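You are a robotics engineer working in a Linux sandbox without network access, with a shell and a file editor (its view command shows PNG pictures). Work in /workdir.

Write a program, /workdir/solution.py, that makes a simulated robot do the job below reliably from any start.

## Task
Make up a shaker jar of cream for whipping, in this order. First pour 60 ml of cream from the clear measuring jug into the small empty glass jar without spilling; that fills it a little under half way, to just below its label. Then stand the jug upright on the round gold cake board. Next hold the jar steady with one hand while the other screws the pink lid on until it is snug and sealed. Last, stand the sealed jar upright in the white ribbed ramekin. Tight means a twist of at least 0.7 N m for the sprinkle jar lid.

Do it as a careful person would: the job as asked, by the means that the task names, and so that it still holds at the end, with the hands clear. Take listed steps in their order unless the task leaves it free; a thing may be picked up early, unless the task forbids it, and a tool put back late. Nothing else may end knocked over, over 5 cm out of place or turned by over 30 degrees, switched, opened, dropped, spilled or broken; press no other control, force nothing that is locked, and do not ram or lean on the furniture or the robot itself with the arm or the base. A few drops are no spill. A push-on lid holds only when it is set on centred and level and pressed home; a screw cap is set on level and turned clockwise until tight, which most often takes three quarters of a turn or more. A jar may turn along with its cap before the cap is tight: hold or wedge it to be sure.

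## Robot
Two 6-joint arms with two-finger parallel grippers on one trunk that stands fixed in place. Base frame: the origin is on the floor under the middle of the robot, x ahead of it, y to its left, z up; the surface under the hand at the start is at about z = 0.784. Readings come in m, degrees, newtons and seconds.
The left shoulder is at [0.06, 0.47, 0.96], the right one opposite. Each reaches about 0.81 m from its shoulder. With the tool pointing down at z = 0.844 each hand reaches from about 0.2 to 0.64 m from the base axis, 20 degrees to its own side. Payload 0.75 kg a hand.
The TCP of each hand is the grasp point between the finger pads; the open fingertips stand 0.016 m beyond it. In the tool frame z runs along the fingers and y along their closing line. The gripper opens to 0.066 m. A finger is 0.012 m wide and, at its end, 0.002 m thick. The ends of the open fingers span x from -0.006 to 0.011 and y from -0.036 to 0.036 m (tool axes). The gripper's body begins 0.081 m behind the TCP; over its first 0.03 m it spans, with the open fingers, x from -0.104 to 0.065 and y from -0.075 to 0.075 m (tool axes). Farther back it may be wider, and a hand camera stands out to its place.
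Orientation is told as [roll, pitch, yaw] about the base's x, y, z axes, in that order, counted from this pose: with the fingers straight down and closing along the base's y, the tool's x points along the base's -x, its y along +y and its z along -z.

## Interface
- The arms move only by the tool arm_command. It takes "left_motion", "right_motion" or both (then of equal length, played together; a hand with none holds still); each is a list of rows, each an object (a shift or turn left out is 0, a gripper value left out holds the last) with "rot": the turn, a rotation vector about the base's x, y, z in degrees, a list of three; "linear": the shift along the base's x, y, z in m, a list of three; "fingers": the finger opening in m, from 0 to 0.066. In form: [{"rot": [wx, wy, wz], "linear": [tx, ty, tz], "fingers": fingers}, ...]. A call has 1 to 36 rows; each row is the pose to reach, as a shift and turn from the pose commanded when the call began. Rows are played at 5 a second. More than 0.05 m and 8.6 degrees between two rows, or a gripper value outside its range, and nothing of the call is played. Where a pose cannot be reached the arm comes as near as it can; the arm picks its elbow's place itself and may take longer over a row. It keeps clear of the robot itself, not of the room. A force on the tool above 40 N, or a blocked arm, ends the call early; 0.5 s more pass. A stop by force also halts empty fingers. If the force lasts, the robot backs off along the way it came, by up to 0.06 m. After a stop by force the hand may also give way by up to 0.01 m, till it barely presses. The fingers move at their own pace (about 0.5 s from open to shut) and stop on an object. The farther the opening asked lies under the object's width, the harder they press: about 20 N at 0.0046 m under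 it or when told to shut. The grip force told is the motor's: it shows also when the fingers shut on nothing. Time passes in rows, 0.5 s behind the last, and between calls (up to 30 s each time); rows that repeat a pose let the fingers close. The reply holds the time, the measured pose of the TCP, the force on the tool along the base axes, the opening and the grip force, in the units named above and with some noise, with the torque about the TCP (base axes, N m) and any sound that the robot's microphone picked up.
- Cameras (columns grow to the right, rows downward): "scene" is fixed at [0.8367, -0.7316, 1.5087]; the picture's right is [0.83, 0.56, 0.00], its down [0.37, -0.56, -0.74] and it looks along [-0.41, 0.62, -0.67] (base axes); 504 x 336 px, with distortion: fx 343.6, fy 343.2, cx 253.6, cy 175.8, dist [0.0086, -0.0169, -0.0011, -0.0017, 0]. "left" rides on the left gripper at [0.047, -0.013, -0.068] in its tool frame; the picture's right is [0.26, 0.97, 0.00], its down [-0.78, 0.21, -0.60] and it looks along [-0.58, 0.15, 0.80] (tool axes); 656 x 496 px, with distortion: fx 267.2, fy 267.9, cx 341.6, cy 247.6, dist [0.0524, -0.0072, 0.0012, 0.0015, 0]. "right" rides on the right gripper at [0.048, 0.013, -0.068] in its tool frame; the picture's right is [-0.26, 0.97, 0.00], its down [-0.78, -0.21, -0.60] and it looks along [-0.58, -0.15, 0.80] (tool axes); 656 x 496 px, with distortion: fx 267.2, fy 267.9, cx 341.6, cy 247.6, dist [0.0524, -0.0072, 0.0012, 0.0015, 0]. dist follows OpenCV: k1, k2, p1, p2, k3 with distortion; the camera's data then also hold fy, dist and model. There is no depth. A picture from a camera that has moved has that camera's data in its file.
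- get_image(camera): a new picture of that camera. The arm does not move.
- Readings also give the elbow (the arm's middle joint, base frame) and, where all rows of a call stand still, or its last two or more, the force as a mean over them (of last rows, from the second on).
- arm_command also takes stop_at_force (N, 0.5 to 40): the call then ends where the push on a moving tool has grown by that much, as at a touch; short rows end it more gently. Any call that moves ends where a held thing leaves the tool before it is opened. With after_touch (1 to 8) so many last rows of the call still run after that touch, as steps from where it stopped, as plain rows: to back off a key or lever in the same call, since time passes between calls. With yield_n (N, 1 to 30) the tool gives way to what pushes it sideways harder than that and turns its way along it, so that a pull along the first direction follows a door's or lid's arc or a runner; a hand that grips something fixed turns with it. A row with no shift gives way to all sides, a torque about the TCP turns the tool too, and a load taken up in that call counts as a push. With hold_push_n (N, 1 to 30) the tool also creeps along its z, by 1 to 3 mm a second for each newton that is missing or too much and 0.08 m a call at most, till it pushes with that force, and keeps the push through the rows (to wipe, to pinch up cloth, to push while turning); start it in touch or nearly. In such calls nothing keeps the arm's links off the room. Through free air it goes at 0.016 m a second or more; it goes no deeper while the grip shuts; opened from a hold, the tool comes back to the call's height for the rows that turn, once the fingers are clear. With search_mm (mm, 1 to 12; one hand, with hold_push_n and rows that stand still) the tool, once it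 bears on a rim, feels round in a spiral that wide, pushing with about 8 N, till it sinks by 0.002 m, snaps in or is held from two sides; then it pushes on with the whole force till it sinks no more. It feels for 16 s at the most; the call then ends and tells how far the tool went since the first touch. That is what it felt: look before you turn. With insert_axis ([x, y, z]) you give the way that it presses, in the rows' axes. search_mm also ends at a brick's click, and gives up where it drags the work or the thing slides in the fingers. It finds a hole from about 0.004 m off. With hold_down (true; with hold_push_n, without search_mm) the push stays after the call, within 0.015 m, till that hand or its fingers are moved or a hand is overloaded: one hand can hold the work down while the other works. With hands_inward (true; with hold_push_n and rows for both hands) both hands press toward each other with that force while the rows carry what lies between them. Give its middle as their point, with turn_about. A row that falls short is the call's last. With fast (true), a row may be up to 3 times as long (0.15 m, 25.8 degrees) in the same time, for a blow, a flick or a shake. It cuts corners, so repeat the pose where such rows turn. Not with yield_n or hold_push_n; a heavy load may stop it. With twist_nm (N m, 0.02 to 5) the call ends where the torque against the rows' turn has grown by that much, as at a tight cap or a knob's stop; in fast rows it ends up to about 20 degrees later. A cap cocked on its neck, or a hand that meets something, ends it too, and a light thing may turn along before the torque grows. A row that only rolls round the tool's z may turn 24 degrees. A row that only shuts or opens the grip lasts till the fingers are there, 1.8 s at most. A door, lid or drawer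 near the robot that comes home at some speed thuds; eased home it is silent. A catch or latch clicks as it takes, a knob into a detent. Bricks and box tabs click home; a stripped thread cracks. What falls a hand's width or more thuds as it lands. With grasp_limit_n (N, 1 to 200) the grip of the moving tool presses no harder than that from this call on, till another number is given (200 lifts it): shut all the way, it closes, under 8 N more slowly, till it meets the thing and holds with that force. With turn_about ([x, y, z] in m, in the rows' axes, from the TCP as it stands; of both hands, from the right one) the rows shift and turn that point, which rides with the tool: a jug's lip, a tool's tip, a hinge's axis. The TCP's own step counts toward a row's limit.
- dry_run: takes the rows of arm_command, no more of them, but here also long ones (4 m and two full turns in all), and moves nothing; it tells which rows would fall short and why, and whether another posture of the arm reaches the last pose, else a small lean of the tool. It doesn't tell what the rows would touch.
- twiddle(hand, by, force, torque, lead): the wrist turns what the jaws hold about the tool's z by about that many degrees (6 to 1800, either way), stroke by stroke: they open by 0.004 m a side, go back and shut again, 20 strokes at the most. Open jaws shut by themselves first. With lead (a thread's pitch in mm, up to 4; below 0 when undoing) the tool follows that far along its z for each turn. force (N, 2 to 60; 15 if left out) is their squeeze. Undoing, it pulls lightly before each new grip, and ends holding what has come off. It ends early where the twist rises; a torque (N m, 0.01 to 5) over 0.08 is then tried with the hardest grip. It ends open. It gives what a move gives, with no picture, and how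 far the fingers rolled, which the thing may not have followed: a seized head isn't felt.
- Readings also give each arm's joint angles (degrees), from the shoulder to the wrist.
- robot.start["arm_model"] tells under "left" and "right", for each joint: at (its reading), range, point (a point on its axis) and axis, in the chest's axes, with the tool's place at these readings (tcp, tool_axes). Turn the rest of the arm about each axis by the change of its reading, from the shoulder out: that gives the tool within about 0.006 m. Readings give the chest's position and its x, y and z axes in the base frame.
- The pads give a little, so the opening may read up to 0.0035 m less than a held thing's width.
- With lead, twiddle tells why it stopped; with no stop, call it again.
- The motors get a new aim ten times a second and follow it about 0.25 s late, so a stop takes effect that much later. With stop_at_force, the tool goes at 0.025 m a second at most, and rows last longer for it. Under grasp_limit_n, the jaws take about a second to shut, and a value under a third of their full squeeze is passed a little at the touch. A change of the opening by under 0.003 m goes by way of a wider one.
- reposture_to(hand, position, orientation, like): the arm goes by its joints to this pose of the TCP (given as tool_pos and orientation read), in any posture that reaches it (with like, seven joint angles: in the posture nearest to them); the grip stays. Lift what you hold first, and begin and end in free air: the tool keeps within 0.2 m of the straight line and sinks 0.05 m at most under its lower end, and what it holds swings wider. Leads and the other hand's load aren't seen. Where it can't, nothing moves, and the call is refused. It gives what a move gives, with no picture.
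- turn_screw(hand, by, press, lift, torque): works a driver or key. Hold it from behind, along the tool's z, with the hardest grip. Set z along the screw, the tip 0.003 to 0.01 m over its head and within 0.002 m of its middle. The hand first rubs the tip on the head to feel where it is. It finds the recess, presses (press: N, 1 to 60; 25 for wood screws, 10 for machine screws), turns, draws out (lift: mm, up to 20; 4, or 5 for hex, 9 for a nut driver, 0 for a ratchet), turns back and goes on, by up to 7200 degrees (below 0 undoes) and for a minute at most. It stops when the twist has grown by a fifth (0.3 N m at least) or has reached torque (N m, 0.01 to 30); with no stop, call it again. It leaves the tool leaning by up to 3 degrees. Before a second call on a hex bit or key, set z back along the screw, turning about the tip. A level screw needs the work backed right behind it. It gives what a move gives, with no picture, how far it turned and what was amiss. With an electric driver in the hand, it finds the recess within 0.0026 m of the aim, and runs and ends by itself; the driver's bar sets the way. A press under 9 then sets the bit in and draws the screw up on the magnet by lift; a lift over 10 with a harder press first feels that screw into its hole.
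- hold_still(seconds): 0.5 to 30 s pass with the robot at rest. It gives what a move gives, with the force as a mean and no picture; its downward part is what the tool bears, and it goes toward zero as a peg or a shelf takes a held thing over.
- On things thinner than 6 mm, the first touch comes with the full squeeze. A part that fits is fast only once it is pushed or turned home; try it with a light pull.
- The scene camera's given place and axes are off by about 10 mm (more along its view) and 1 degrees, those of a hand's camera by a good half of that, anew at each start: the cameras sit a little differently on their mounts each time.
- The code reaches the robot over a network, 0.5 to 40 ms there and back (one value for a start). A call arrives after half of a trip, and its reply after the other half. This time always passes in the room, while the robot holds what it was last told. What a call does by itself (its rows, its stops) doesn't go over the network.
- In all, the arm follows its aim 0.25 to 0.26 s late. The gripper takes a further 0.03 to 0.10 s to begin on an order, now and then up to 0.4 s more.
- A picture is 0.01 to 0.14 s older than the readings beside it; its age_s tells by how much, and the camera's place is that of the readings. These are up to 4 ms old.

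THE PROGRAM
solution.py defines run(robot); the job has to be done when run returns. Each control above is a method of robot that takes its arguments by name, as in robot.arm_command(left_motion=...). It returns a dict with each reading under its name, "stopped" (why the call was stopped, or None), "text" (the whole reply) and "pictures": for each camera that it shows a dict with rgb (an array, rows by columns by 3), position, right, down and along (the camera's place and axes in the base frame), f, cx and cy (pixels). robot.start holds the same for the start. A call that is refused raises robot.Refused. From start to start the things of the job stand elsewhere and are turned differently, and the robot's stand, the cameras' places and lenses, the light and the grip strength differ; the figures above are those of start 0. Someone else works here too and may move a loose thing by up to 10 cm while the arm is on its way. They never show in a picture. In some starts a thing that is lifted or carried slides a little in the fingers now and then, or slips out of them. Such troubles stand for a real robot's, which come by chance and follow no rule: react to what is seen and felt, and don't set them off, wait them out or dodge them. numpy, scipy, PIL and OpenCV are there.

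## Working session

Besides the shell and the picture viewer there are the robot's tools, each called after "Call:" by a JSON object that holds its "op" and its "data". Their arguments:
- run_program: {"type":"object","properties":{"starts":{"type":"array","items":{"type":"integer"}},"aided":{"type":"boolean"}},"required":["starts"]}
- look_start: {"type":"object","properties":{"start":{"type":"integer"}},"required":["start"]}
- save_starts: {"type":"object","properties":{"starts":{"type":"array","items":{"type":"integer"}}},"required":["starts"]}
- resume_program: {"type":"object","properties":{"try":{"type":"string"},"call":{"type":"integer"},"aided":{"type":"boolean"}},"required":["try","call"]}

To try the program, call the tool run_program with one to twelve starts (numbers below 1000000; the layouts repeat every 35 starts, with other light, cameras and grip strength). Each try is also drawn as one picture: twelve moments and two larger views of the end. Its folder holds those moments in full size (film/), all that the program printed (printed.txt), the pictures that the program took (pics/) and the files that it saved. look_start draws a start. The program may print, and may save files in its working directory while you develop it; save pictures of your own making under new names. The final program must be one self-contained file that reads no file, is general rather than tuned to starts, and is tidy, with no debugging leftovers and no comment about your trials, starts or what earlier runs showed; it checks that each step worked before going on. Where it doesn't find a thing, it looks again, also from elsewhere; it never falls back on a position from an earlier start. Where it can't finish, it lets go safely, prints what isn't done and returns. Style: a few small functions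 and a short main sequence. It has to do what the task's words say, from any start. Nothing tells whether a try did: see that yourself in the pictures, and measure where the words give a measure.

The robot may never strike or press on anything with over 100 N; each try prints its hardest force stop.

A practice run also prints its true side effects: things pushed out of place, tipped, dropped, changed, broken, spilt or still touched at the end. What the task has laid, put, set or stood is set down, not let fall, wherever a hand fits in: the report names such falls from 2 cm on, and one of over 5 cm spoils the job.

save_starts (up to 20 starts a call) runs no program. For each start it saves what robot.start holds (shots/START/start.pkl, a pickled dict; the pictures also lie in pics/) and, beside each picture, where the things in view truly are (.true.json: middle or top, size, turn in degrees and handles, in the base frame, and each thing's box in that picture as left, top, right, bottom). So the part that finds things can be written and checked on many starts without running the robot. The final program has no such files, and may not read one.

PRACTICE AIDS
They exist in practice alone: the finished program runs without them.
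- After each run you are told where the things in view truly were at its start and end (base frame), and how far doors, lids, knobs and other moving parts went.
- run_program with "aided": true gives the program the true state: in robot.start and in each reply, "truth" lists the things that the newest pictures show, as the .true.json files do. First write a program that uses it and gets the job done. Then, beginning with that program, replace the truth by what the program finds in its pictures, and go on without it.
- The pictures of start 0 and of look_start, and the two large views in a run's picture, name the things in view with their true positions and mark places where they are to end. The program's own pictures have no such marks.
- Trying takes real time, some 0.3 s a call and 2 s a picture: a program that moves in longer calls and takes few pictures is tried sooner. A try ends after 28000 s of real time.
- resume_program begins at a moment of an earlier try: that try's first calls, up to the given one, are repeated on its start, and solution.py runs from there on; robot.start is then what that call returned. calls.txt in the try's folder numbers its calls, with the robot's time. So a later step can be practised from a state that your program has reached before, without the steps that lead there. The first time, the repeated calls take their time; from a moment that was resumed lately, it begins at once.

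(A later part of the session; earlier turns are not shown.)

```bash
cd /workdir && ls && wc -l src/* && cat build.py && cat dbg.py && cat sh.py && cat d.py
```

```text
__pycache__
ba.py
build.py
d.py
dbg.py
dev.py
fake.py
kfit.py
kfit2.py
kin.py
lay.py
main.py
mont.py
pics
pnp.py
rect.py
runs
sh.py
shots
solution.py
src
start0
t1.py
t10.py
t11.py
t12.py
t13.py
t2.py
t3.py
t4.py
t5.py
t6.py
t7.py
t8.py
t9.py
tmp
  144 src/a_geometry.py
   57 src/b_view.py
  206 src/c_find.py
   76 src/d_calib.py
  175 src/e_arm.py
  124 src/f_plan.py
  115 src/g_look.py
  184 src/h_move.py
  107 src/i_pour.py
   79 src/j_screw.py
    7 src/k_main.py
 1274 total
import glob,sys
src=''.join(open(f).read() for f in sorted(glob.glob('/workdir/src/*.py'))).rstrip()+'\n'
open('/workdir/main.py','w').write(src)
if __name__=='__main__':
    open('/workdir/solution.py','w').write(src+''.join('\n\n'+open(f).read() for f in sys.argv[1:]))
import sys, pickle, time, traceback, os
np.set_printoptions(suppress=True, linewidth=250, precision=1)
_N = {'measuring jug': 'jug', 'sprinkle jar': 'jar', 'sprinkle jar lid': 'lid', 'cake board': 'board', 'ramekin': 'ramekin', 'candle cup': 'cup'}
_S = dict(n=0, truth={}, views=[], cell=None, t0=time.time())
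_O = open('o.txt', 'w', buffering=1)
def _p(*a): print(*a, file=_O)
def _stack():
    return '>'.join(f.name for f in traceback.extract_stack() if f.filename == _stack.__code__.co_filename and not f.name.startswith(('_', '<')) and f.name not in ('run', 'call', 'play', 'follow', 'trace', 'attempt'))
def _truth(r):
    out = []
    for t in r.get('truth') or []:
        n = _N.get(t['name'])
        if n:
            v = (*t['centre'], t['yaw'], t['tilt'])
            if _S['truth'].get(n) != v: out.append(f"{n}({v[0]*1000:.0f},{v[1]*1000:.0f},{v[2]*1000-784:.0f} y{v[3]:.0f} t{v[4]})")
            _S['truth'][n] = v
    return ' '.join(out)
_C = {'jug': (0.0147, 0, 0.0725), 'jar': (0, 0, .0465), 'shaker': (0, 0, .0465), 'lid': (0, 0, .0075), 'board': (0, 0, 0), 'ramekin': (0, 0, .023)}
def _bel(n, pose):
    c = place(pose @ shift(*_C[n])) * 1000
    return f"~{n}({c[0]:.1f},{c[1]:.1f},{c[2]-784:.1f} y{bearing(pose[:2,0]):.1f} t{np.degrees(np.arccos(min(1,pose[2,2]))):.1f})"
class _R:
    def __init__(s, r): s.r = r; s.start = r.start; s.Refused = r.Refused
    def __getattr__(s, name):
        def _f(**k):
            _S['n'] += 1
            r = getattr(s.r, name)(**k)
            h = k.get('hand') or k.get('camera') or ('left' if 'left_motion' in k else 'right' if 'right_motion' in k else '')
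            extra = [x for x in r['text'].split('\n') if x and not x.startswith(('left_', 'right_', 'chest', 'clock', 'stops so')) and 'joints allow' not in x and name != 'get_image']
            m = ''; c = _S['cell']
            if h in ('left', 'right') and name != 'get_image':
                c.reply = r; a = getattr(c, h)
                m = f"rows {len(k.get(h+'_motion',[]))} p {place(a.pose)*1000-[0,0,784]} q6 {a.q[5]:.0f} gap {a.gap*1000:.1f} {r[h+'_grip_force']:.0f}N tz {r[h+'_wrist_torque'][2]:.2f} " + (_bel(a.load, a.load_pose) if a.load else '')
            tr = _truth(r)
            if name != 'hold_still' or tr or r.get('stopped'): _p(_S['n'], r.get('clock'), h[:1], _stack(), m, tr, r.get('stopped') or '', ' | '.join(extra)[:200])
            return r
        return _f
_ci = Cell.__init__
def _init(s, robot):
    _S['cell'] = s; _ci(s, robot)
    if os.path.exists('/workdir/tmp/resume.txt') and robot.start['clock'] > 0:
        f = open('/workdir/tmp/resume.txt').read().strip(); d, arms, n = pickle.load(open(f, 'rb')); vars(s).update(d); _S['n'] = n
        for a, (v, e) in zip(s.arms, arms): vars(a).update(v); a.model.errors = e
Cell.__init__ = _init
def _save(tag):
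    c = _S['cell']
    pickle.dump(({k: v for k, v in vars(c).items() if k not in ('robot', 'reply', 'arms', 'left', 'right')}, [({k: v for k, v in vars(a).items() if k not in ('cell', 'model')}, a.model.errors) for a in c.arms], _S['n']), open(f"state_{_S['n']}_{tag}.pkl", 'wb'))
_cv = Cell.view
def _view(s, arm=None, **k):
    v = _cv(s, arm, **k)
    _S['views'].append(dict(n=_S['n'], cam=arm.side if arm else 'scene', tag=_stack(), pose=v.pose, q=v.q, things=dict(s.things), truth=dict(_S['truth']), clock=s.reply['clock'], cream=s.cream_left,
                            arms={a.side: dict(pose=a.pose, load=a.load, grip=a.grip, errors=a.model.errors, gap=a.gap) for a in s.arms}))
    return v
Cell.view = _view
def _wrap(name, before=None, after=None):
    f = globals().get(name)
    if f is None: return
    def _g(*a, **k):
        if before and before(*a, **k) == 'skip': return
        r = f(*a, **k)
        if after: after(r, *a, **k)
        return r
    _g.__doc__ = f.__doc__; globals()[name] = _g
def _desc(p):
    g = [f'{k[:-6]}{i}' for k, v in list(globals().items()) if k.endswith('_GRIPS') for i, x in enumerate(v) if x is p.grip]
    return f"   PLAN {p.name} {p.arm.side} {p.bend:+.0f} {g} {place(p.start)[:2]*1000}->{place(p.goal)[:2]*1000} turn {wrap(bearing(p.goal[:2,0])-bearing(p.start[:2,0])):.0f} h{p.height*1000:.0f} r{p.room*1000:.0f}"
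_wrap('calibrate', after=lambda r, *a: _p('   CALIB', {k: round(float(v), 2) for k, v in r.items()}, *[(x.model.errors / Model.SPREAD) for x in _S['cell'].arms]))
_wrap('take_stock', after=lambda r, c, *a: _p('   STOCK', *[_bel(n, p) for n, p in c.things.items()], 'clutter', (c.clutter * 1000).round().astype(int).tolist(), '\n   TRUE', _S['truth']))
_wrap('fit_outline', after=lambda r, v, n, pose, *a: _p('   FIT', n, fit_outline.last[:2], fit_outline.last[2] * [1, 1, 1, 1e3, 1e3, 1e3], _bel(n, r) if r is not None else 'NONE'))
_wrap('pick_up', before=lambda c, p, *a: _p(_desc(p)))
_wrap('carry', before=lambda p, *a: _p(_desc(p)))
_wrap('cream_level', after=lambda r, *a: _p(f'   LEVEL {r*1000:.1f}'))
_fo = Arm.follow; _S['follow'] = []
def _follow(s, path, *a, **k):
    d = dict(side=s.side, q0=s.q, path=np.array(path), sag=s.sag.copy(), fr=s.friction.copy(), load=s.load, tag=_stack()); r = _fo(s, path, *a, **k); d.update(q=s.q, n=_S['n']); _S['follow'].append(d); return r
Arm.follow = _follow
_STEPS = ['look_around', 'pour_cream', 'park_jug', 'screw_lid', 'seat_jar']
def _step(name):
    def _b(*a):
        if _S.get('skip') and _S['skip'] != name: return 'skip'
        _S['skip'] = None; _p('STEP', name, f"real {time.time()-_S['t0']:.0f}s"); _save(name)
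    _wrap(name, before=_b)
for _x in _STEPS: _step(_x)
_ti = Trouble.__init__
Trouble.__init__ = lambda s, *a: (_ti(s, *a), _p('TROUBLE', *a, '@', _stack()))[0]
_run = run
def run(robot):
    if robot.start['clock'] > 0: _S['skip'] = open('/workdir/tmp/resume.txt').read().strip()[:-4].split('state_')[1].split('_', 1)[1]
    _p(_truth(robot.start))
    try: _run(_R(robot))
    except Exception: _p(traceback.format_exc()); print(traceback.format_exc()[-300:])
    _p('END', _S['n'], f"real {time.time()-_S['t0']:.0f}s", _S['truth'])
    pickle.dump(_S['follow'], open('follow.pkl', 'wb'))
    pickle.dump(_S['views'], open('views.pkl', 'wb'))
import sys,re,glob
k=sys.argv[1]; f=sorted(glob.glob(f'/workdir/runs/{k}*' if k[:3].isdigit() else f'/workdir/runs/*{k}'))[-1]+'/o.txt'; a=int(sys.argv[2]) if len(sys.argv)>2 else 0; b=int(sys.argv[3]) if len(sys.argv)>3 else 9999; n=0
for l in open(f):
    m=re.match(r'(\d+) ',l)
    if m: n=int(m[1])
    if a<=n<=b and not re.search(r'view\s*$',l):
        l=re.sub(r'(\w+>)+(\w+>\w+)',r'\2',l); l=l.replace('np.int64',''); l=re.sub(r' +',' ',l).replace('rows ','r'); print(l.rstrip()[:230])
import sys; sys.path.insert(0,'/workdir')
import build
from main import *
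import main, pickle, json, time, glob
np.set_printoptions(suppress=True,linewidth=220,precision=3)
NAMES={'measuring jug':'jug','sprinkle jar':'jar','sprinkle jar lid':'lid','cake board':'board','ramekin':'ramekin','candle cup':'cup'}
def tr(things):
    o={}
    for t in things:
        if t['name'] in NAMES:
            c=np.array(t['centre'][:2])
            if t['name']=='measuring jug': y=np.radians(t['yaw']); c=c-.0147*np.array([np.cos(y),np.sin(y)]); o['yaw']=t['yaw']
            o[NAMES[t['name']]]=c
    return o
def truth(s): return tr([t for c in ('left','right','scene') for t in json.load(open(f'/workdir/shots/{s}/pics/000_{c}.true.json'))['things']])
def start(s): return pickle.load(open(f'/workdir/shots/{s}/start.pkl','rb'))
def false(F,k=3):
    F=np.nan_to_num(F); L,a,b=F[...,0],F[...,1]*k,F[...,2]*k; g=L-(a-b)/3
    return np.clip(np.dstack([g-b,g,g+a])*170,0,255).astype(np.uint8)
def tile(ims,cols,out='/workdir/tmp/a.png',sc=1):
    H=max(i.shape[0] for i in ims);W=max(i.shape[1] for i in ims); M=np.zeros((-(-len(ims)//cols)*H,cols*W,3),np.uint8)
    for k,i in enumerate(ims): r,c=divmod(k,cols); M[r*H:r*H+i.shape[0],c*W:c*W+i.shape[1]]=i
    cv2.imwrite(out,M if sc==1 else cv2.resize(M,None,fx=sc,fy=sc,interpolation=cv2.INTER_AREA if sc<1 else cv2.INTER_CUBIC))
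def readq(h,r):
    qr=np.delete(r[h+'_joint angles'],2)*JOINT_SIGNS[h]; o=r[h+'_orientation']
    q=inverse(h,shift(*r[h+'_tool_pos'])@turn('z',o[2])@turn('y',o[1])@turn('x',o[0])@pointing(90),np.sign(qr[4]))
    return q if np.abs(q-qr).max()<.3 else qr
class FA:
    def __init__(s,h): s.model=Model(h); s.side=h
def mkviews(log):
    A={h:FA(h) for h in('left','right')}; V=[]
    for h,q,r,g in log: A[h].q=readq(h,r); V.append(View(g['pictures'][h],A[h]))
    return A,V
def rundir(k): return sorted(glob.glob(f'/workdir/runs/*{k}'))[-1] if not str(k)[:3].isdigit() or '_' in str(k) else sorted(glob.glob(f'/workdir/runs/{k}*'))[-1]
def recs(k):
    R=pickle.load(open(rundir(k)+'/views.pkl','rb'))
    F=sorted(glob.glob(rundir(k)+'/pics/*.png'),key=lambda f:int(f.split('/')[-1].split('_')[0]))[-len(R):]
    for r,f in zip(R,F): r['file']=f[:-4]; assert f.endswith(r['cam']+'.png')
    return R
def pic(r):
    p=json.load(open(r['file']+'.json')); p['rgb']=cv2.imread(r['file']+'.png')[...,::-1]; return p
def vw(r,arm=None):
    if r['cam']=='scene': return View(pic(r))
    a=arm or FA(r['cam']); a.q=r['q']
    if not arm: a.model.errors=r['arms'][r['cam']]['errors']
    return View(pic(r),a)
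def crop(v,point,half,size=400,k=1.2,upright=True):
    c,u=v.project(np.array([point,point+.01*UP])); S=size/2/(v.scale(point)*half)
    a=np.arctan2(*(u-c)[::-1])+np.pi/2 if upright else 0; R=S*np.array([[np.cos(a),np.sin(a)],[-np.sin(a),np.cos(a)]]); M=np.c_[R,size/2-R@c]
    im=cv2.warpAffine(false(v.colour,k),M,(size,size),flags=cv2.INTER_CUBIC)
    def dots(px,col=(0,0,255)):
        for x in np.reshape(px,(-1,2)): cv2.circle(im,tuple((M@[*x,1]).round().astype(int)),1,col,-1)
    return im,dots
```

```bash
cd /workdir && cat src/a_geometry.py src/b_view.py src/c_find.py
```

```text
"""Make up a shaker jar of cream: pour, park the jug, screw the lid on, stand the jar in the ramekin.

Lengths are in metres and angles in degrees. Poses are 4 x 4 matrices in the base frame.
"""
import itertools
from collections import namedtuple
from contextlib import contextmanager
from functools import partial

import cv2
import numpy as np
from scipy.optimize import brentq, least_squares
from scipy.spatial.distance import cdist
from scipy.spatial.transform import Rotation

TABLE = 0.784
UP = np.array([0.0, 0.0, 1.0])


class Trouble(Exception):
    """A step did not go as planned and has to be taken up afresh."""


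# ---------------------------------------------------------------- geometry

def turn(axis, angle):
    """Rotation about the x, y or z axis; an array of angles gives a stack of poses."""
    a = np.radians(angle)
    i, j = {'x': (1, 2), 'y': (2, 0), 'z': (0, 1)}[axis]
    pose = np.tile(np.eye(4), np.shape(a) + (1, 1))
    pose[..., i, i] = pose[..., j, j] = np.cos(a)
    pose[..., j, i], pose[..., i, j] = np.sin(a), -np.sin(a)
    return pose


def shift(x=0.0, y=0.0, z=0.0):
    """Translation; arrays give a stack of poses."""
    xyz = np.stack(np.broadcast_arrays(x, y, z), -1)
    pose = np.tile(np.eye(4), xyz.shape[:-1] + (1, 1))
    pose[..., :3, 3] = xyz
    return pose


def nudge(rotation, offset):
    """Pose made of a rotation vector and a translation."""
    pose = shift(*offset)
    pose[:3, :3] = cv2.Rodrigues(np.radians(np.asarray(rotation, float)))[0]
    return pose


def on_table(xy, yaw=0.0, height=0.0):
    return shift(xy[0], xy[1], TABLE + height) @ turn('z', yaw)


def lifted(pose, height):
    """The pose moved straight up or down to that height above the table."""
    return shift(z=TABLE + height - pose[..., 2, 3]) @ pose


def pointing(dip):
    """Tool attitude: fingers along +x and dipping below the level, the hand camera underneath."""
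    return turn('y', 90 + dip)


def place(pose):
    return pose[..., :3, 3]


def moved(pose, points):
    return points @ np.swapaxes(pose[..., :3, :3], -1, -2) + pose[..., None, :3, 3]


def length(vector):
    return np.linalg.norm(vector, axis=-1)


def bearing(vector):
    return np.degrees(np.arctan2(vector[..., 1], vector[..., 0]))


def wrap(angle):
    return (angle + 180) % 360 - 180


def rotation_between(a, b):
    """Rotation vector, in base axes, that turns pose a into pose b."""
    return Rotation.from_matrix(b[..., :3, :3] @ np.swapaxes(a[..., :3, :3], -1, -2)).as_rotvec(degrees=True)


def line(a, b, step=0.012, swing=3.0):
    """Poses on the straight way from a to b, without a."""
    rotation, offset = rotation_between(a, b), place(b) - place(a)
    count = int(max(length(offset) / step, length(rotation) / swing)) + 1
    part = np.arange(1, count + 1)[:, None] / count
    poses = shift(*(place(a) + part * offset).T)
    poses[:, :3, :3] = Rotation.from_rotvec(part * rotation, degrees=True).as_matrix() @ a[:3, :3]
    return poses


def route(*poses, **pace):
    return np.concatenate([line(a, b, **pace) for a, b in zip(poses, poses[1:])])


def circle(radius, height, count=60):
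    a = np.linspace(0, 2 * np.pi, count, endpoint=False)
    return np.c_[radius * np.cos(a), radius * np.sin(a), np.full(count, height)]


# ---------------------------------------------------------------- kinematics

SHOULDER = {'left': np.array([0.06, 0.47, 0.96]), 'right': np.array([0.06, -0.47, 0.96])}
JOINT_SIGNS = {'left': np.array([-1, 1, 1, -1, 1, -1]), 'right': np.ones(6)}
UPPER_ARM, FOREARM, HAND, ELBOW_BEND = 0.30585, 0.300, 0.1997, 11.227
JOINT_LOW = np.array([-120, -100, 28, -175, -105, -175])
JOINT_HIGH = np.array([120, 70, 165, 175, 126, 175])


def limbs(side, q):
    """Poses of the elbow, the wrist and the tool for joint angles q (one set or a stack)."""
    q = np.moveaxis(np.asarray(q, float), -1, 0)
    elbow = shift(*SHOULDER[side]) @ turn('z', q[0]) @ turn('y', q[1] + ELBOW_BEND) @ shift(z=UPPER_ARM)
    wrist = elbow @ turn('y', q[2] - ELBOW_BEND) @ shift(z=FOREARM)
    return elbow, wrist, wrist @ turn('z', q[3]) @ turn('y', q[4]) @ turn('z', q[5]) @ shift(z=HAND)


def forward(side, q):
    return limbs(side, q)[2]


def inverse(side, pose, bend):
    """Joint angles for tool poses, with the wrist bent the way of the sign bend; NaN if out of reach."""
    wrist = place(pose) - HAND * pose[..., :3, 2] - SHOULDER[side]
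    span = length(wrist)
    span = np.where((span > 0.05) & (span < UPPER_ARM + FOREARM - 0.003), span, np.nan)
    lean = np.arctan2(length(wrist[..., :2]), wrist[..., 2])
    upper = np.degrees(lean - np.arccos((UPPER_ARM**2 + span**2 - FOREARM**2) / (2 * UPPER_ARM * span)))
    fore = np.degrees(lean + np.arccos((FOREARM**2 + span**2 - UPPER_ARM**2) / (2 * FOREARM * span)))
    m = turn('y', -fore) @ turn('z', -bearing(wrist)) @ pose
    hand = np.degrees([np.arctan2(bend * m[..., 1, 2], bend * m[..., 0, 2]),
                       bend * np.arccos(np.clip(m[..., 2, 2], -1, 1)),
                       np.arctan2(bend * m[..., 2, 1], -bend * m[..., 2, 0])])
    return np.stack([bearing(wrist), upper - ELBOW_BEND, fore - upper + ELBOW_BEND, *hand], -1)


# ---------------------------------------------------------------- pictures

class View:
    """A picture with the pose of its camera.

    Its colours are told relative to the table, as brightness, red minus green and green minus blue.
    """

    def __init__(self, picture, arm=None):
        self.lens = [picture[key] for key in ('f', 'fy', 'cx', 'cy')] + list(picture['dist'][:4])
        u, _, v = np.linalg.svd(np.array([picture['right'], picture['down'], picture['along']]).T)
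        self.told = shift(*picture['position'])
        self.told[:3, :3] = u @ v
        self.arm, self.q = arm, arm.q if arm else None
        self.pose = arm.model.camera(self.q, self.told) if arm else self.told
        rgb = cv2.GaussianBlur(picture['rgb'].astype(np.float32), (0, 0), 0.7)
        red, green, blue = cv2.split(rgb / self.table_colour(rgb))
        self.colour = np.dstack([(red + green + blue) / 3, red - green, green - blue])
        dark = (self.colour[..., 0] < 0.38) & (np.abs(self.colour[..., 1:]).max(2) < 0.07)
        dark = cv2.morphologyEx(dark.astype(np.float32), cv2.MORPH_OPEN, np.ones((3, 3)))
        self.hidden = cv2.dilate(dark, np.ones((5, 5)))

    def table_colour(self, rgb):
        x, y = np.meshgrid(np.arange(0.22, 0.72, 0.01), np.arange(-0.45, 0.3, 0.01))
        seen = sample(rgb, self.project(np.dstack([x, y, 0 * x + TABLE])))
        seen = seen[np.isfinite(seen).all(-1)]
        if len(seen) < 50:
            seen = rgb[::8, ::8].reshape(-1, 3)
        light = seen.mean(1) + 1
        table = light > 0.72 * np.percentile(light, 85)
        return (np.median(seen[table] / light[table, None], 0) * np.median(light[table]) + 1).astype(np.float32)

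    def project(self, points, pose=None):
        return project(self.lens, self.pose if pose is None else pose, points)

    def scale(self, point):
        """Pixels to the metre at that point."""
        return self.lens[0] / length(point - place(self.pose))


def project(lens, pose, points):
    fx, fy, cx, cy, k1, k2, p1, p2 = lens
    seen = (points - pose[..., None, :3, 3]) @ pose[..., :3, :3]
    depth = np.maximum(seen[..., 2], 0.4 * length(seen[..., :2]) + 1e-6)
    x, y = seen[..., 0] / depth, seen[..., 1] / depth
    r = x * x + y * y
    gain = 1 + k1 * r + k2 * r * r
    return np.stack([fx * (x * gain + 2 * p1 * x * y + p2 * (r + 2 * x * x)) + cx,
                     fy * (y * gain + p1 * (r + 2 * y * y) + 2 * p2 * x * y) + cy], -1)


def sample(image, pixels):
    """Values of an image at a table of pixel positions; NaN outside it."""
    return cv2.remap(image, pixels.astype(np.float32), None, cv2.INTER_LINEAR,
                     borderMode=cv2.BORDER_CONSTANT, borderValue=(np.nan,) * 4)


def ramp(value, low, high):
    return np.clip((value - low) / (high - low), 0, 1)


def gold(light, red, yellow):
    return np.minimum(ramp(yellow, 0.12, 0.2), ramp(red, -0.02, 0.02))


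def pink(light, red, yellow):
    return np.minimum(ramp(red, 0.03, 0.16), ramp(-yellow, -0.03, 0.01))


def rosy(light, red, yellow):
    return ramp(red - np.maximum(yellow, 0), -0.04, 0.14)


def creamy(light, red, yellow):
    return np.minimum(ramp(yellow - np.maximum(red, 0), 0.015, 0.05), ramp(-red, -0.08, -0.05)) * ramp(light, 0.5, 0.7)


def chalky(light, red, yellow):
    return np.where((np.abs(red) > 0.06) | (yellow > 0.1), 0.5, ramp(light, 0.62, 1.02))


def brightness(light, red, yellow):
    return light


def redness(light, red, yellow):
    return red


def yellowness(light, red, yellow):
    return yellow


def pale_yellowness(light, red, yellow):
    return 0.1 * light + np.minimum(yellow, np.maximum(0.3 - yellow, 0))


class Kind:
    """What a round thing looks like.

    It shows its tint in the band of radii mark, at the given height, and not in the bands blank.
    Its outline is that of the circles (radius, height), and the value of edge falls by step or more across it.
    """

    def __init__(self, tint, height, mark, blank, match, circles, edge, step, size, thin=False):
        self.tint, self.height, self.mark, self.blank, self.match = tint, height, mark, blank, match
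        self.points = np.concatenate([circle(*c) for c in circles])
        self.edge, self.step, self.thin = edge, step, thin
        self.radius, self.top = size


KINDS = {
    'board': Kind(gold, 0.002, (0.06, 0.08), [(0.089, 0.098)], 0.55,
                  [(0.0842, 0.002)], yellowness, 0.06, (0.085, 0.003)),
    'lid': Kind(pink, 0.008, (0, 0.019), [(0.027, 0.034)], 0.6,
                [(0.0218, 0), (0.0216, 0.0135)], redness, 0.04, (0.022, 0.015)),
    'jug': Kind(creamy, 0.016, (0, 0.046), [(0.058, 0.068)], 0.5,
                [(0.0485, 0.003), (0.0503, 0.030)], pale_yellowness, 0.015, (0.061, 0.146)),
    'jar': Kind(rosy, 0.0755, (0.0188, 0.022), [(0.008, 0.014), (0.027, 0.031)], 0.33,
                [(0.0204, 0.0755)], redness, 0.03, (0.026, 0.094), thin=True),
    'shaker': Kind(pink, 0.088, (0, 0.019), [(0.029, 0.036)], 0.55,
                   [(0.0214, 0.0748), (0.0216, 0.095)], redness, 0.04, (0.026, 0.098)),
    'ramekin': Kind(chalky, 0.046, (0.041, 0.046), [(0.018, 0.036)], 0.4,
                    [(0.0431, 0.0455)], brightness, 0.03, (0.045, 0.046), thin=True),
}


def from_above(views, height, centre, span, step):
    """A grid of places round centre, and each view's colours at them at that height."""
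    ticks = [middle + np.arange(-half, half, step) for middle, half in zip(centre, np.broadcast_to(span, 2))]
    grid = np.dstack(np.meshgrid(*ticks, [TABLE + height]))
    layers = []
    for view in views:
        pixels = view.project(grid)
        layers.append(np.where(sample(view.hidden, pixels)[..., None] == 0, sample(view.colour, pixels), np.nan))
    return grid[..., :2], np.array(layers)


def search(views, name, near=(0.48, -0.05), span=(0.33, 0.45), lift=0.0):
    """The place on the table, within span of near, that looks most like the thing; None if none does."""
    kind = KINDS[name]
    step, rim = min(0.003, (kind.mark[1] - kind.mark[0]) / 2), kind.blank[-1][1] + 0.01
    grid, layers = from_above(views, kind.height + lift, near, np.add(span, rim), step)
    tint = kind.tint(*np.moveaxis(layers, -1, 0))
    total, seen = np.nansum(tint, 0).astype(np.float32), np.isfinite(tint).sum(0).astype(np.float32)
    ticks = np.arange(-int(rim / step), int(rim / step) + 1) * step
    radius = np.hypot(*np.meshgrid(ticks, ticks))

    def band_mean(band):
        kernel = ((radius >= band[0]) & (radius <= band[1])).astype(np.float32)
        kernel /= kernel.sum()
        return cv2.filter2D(total, -1, kernel) / np.maximum(cv2.filter2D(seen, -1, kernel), 0.55 + 0.15 * len(views))

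    match = band_mean(kind.mark) - np.max([band_mean(band) for band in kind.blank], 0)
    match[(np.abs(grid - near) > span).any(-1)] = 0
    best = np.unravel_index(match.argmax(), match.shape)
    search.last = match, grid
    return grid[best] if match[best] > kind.match else None


def outline(view, kind, pose, reach, points=None):
    """Points of the thing's outline, where the picture shows each within reach pixels, and the normals there."""
    points = kind.points if points is None else points
    pixels = view.project(moved(pose, points))
    order = cv2.convexHull(pixels.astype(np.float32), returnPoints=False)[:, 0]
    pixels = pixels[order]
    normals = (np.roll(pixels, -1, 0) - np.roll(pixels, 1, 0))[:, ::-1] * (1, -1)
    normals *= np.sign(np.sum((pixels - pixels.mean(0)) * normals)) / (length(normals)[:, None] + 1e-9)
    apart = max(4, int(4 * 0.0045 * view.scale(place(pose) + kind.height * UP))) if kind.thin else 4
    offsets = np.arange(-4 * reach - apart, 4 * reach + apart + 1) / 4
    profile = kind.edge(*cv2.split(sample(view.colour, pixels[:, None] + normals[:, None] * offsets[:, None])))
    inside, middle, outside = profile[:, :-2 * apart], profile[:, apart:-apart], profile[:, 2 * apart:]
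    strength = np.nan_to_num(middle - (inside + outside) / 2 if kind.thin else inside - outside, nan=-1)
    strength = cv2.blur(strength, (apart // 2 * 2 - 1, 1))
    found = pixels + normals * offsets[apart + strength.argmax(1), None]
    good = (strength.max(1) > kind.step) & (sample(view.hidden, found[None])[0] == 0)
    return points[order][good], found[good], normals[good]


def fit_outline(views, name, pose, pivot, spread, shape=None):
    """Refine a thing's pose by its outline; None if too little of the outline fits.

    It may turn about and shift along the axes of the pose pivot by about spread.
    If its outline depends on its pose, shape gives the points for a pose.
    """
    kind, x = KINDS[name], np.zeros(6)
    held = np.linalg.inv(pivot) @ pose

    def posed(x):
        return pivot @ nudge(*np.split(x * spread, 2)) @ held

    def misses(x, edges):
        return np.concatenate([np.sum((view.project(moved(posed(x), points)) - pixels) * normals, 1)
                               for view, (points, pixels, normals) in zip(views, edges)] + [2 * x])

    for slack in (0.008, 0.005, 0.003, 0.002):
        points = shape(posed(x)) if shape else None
        edges = [outline(view, kind, posed(x), int(slack * view.scale(place(pose))) + 2, points) for view in views]
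        fit = least_squares(misses, x, args=(edges,), loss='cauchy', f_scale=300 * slack)
        x = fit.x
    fit_outline.last = np.sum(np.abs(fit.fun[:-6]) < 1.2), len(fit.fun) - 6, x * spread
    return posed(x) if np.sum(np.abs(fit.fun[:-6]) < 1.2) > 12 + 8 * len(views) else None


JUG_FLOOR, JUG_BRIM = circle(0.0485, 0.003, 90), circle(0.058, 0.145, 90)


def cream_points(volume, pose):
    """The corners of that volume of cream in a jug with that pose, in the jug's axes."""
    rise, out = np.meshgrid(np.arange(0.5, 60) / 60, np.sqrt(np.arange(0.5, 12) / 12))
    wall = JUG_FLOOR + rise[..., None, None] * (JUG_BRIM - JUG_FLOOR)
    heights = (wall * np.stack([out, out, np.ones_like(out)], -1)[:, :, None]) @ pose[2, :3]
    shares = np.pi * length(wall[..., :2])**2 * 0.142 / heights.size
    level = brentq(lambda z: np.sum(shares * ramp(z - heights, -0.0012, 0.0012)) - volume, -0.2, 0.2)
    wet = (level - JUG_FLOOR @ pose[2, :3]) / np.maximum((JUG_BRIM - JUG_FLOOR) @ pose[2, :3], 1e-3)
    return np.r_[JUG_FLOOR[wet > 0], (JUG_FLOOR + np.minimum(wet, 1)[:, None] * (JUG_BRIM - JUG_FLOOR))[wet > 0]]


HANDLE_LINE = np.array([(0.066, 0.132), (0.072, 0.132), (0.078, 0.1315), (0.084, 0.130), (0.090, 0.126), (0.094, 0.120)]
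                       + [(0.0928 + 0.032 * height, height) for height in np.arange(0.112, 0.03, -0.007)])


def handle_match(view, poses):
    """For each pose of the jug, how well the picture shows both edges of its handle there."""
    spine = np.insert(HANDLE_LINE, 1, 0, 1)
    along = np.gradient(spine, axis=0)
    along /= length(along)[:, None]
    middle = view.project(moved(poses, spine))
    run, wide, thick = (view.project(moved(poses, spine + offset)) - middle
                        for offset in (0.005 * along, (0, 0.011, 0), 0.005 * np.cross(along, (0, 1, 0))))
    normal = run[..., ::-1] * (1, -1) / (length(run)[..., None] + 1e-9)
    half = np.hypot(np.sum(wide * normal, -1), np.sum(thick * normal, -1))[..., None]
    shade = np.where(view.hidden > 0, np.nan, view.colour @ np.float32((1, 1, 0)))
    steps = [sample(shade, middle + way * normal * (half + 1.2)) - sample(shade, middle + way * normal * (half - 1.2))
             for way in (1, -1)]
    steps = np.clip(np.nan_to_num(steps), -0.02, 0.04)
    return (steps.min(0) + steps.mean(0)).mean(1) / 0.08


def table_map(views, spots):
    """Places on the table that are well clear of its edges, and posts (x, y, radius, top) for all else on it."""
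    step = 0.005
    grid, layers = from_above(views, 0.025, (0.52, 0.05), (0.4, 0.6), step)
    plain = (layers[..., 0] > 0.75) & (np.abs(layers[..., 1:]).max(-1) < 0.025)
    bare = (plain.sum(0) > 0.3 * np.isfinite(layers[..., 0]).sum(0)).astype(np.uint8)
    _, labels, sizes, _ = cv2.connectedComponentsWithStats(cv2.morphologyEx(bare, cv2.MORPH_OPEN, np.ones((5, 5))))
    top = cv2.findNonZero((labels == 1 + sizes[1:, cv2.CC_STAT_AREA].argmax()).astype(np.uint8))
    table = cv2.fillConvexPoly(np.zeros_like(bare), cv2.convexHull(top), 1)
    taken = cv2.erode(table, np.ones((7, 7))) & (1 - bare)
    for name, spot in spots.items():
        taken[length(grid - spot) < KINDS[name].radius + 0.012] = 0
    left = grid[cv2.morphologyEx(taken, cv2.MORPH_OPEN, np.ones((5, 5))) > 0]
    cells, posts = left, []
    while len(left):
        near = length(left - left[0]) < 0.06
        middle = left[near].mean(0)
        bulky = np.sum(length(cells - middle) < 0.08) * step**2 > 0.004
        posts.append([*middle, length(left[near] - middle).max() + step / 2, 0.1 if bulky else 0.06])
        left = left[~near]
    inner = cv2.erode(table, np.ones((21, 21)), borderValue=0) > 0
    return grid[::6, ::6][inner[::6, ::6]], np.reshape(posts, (-1, 4))
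```

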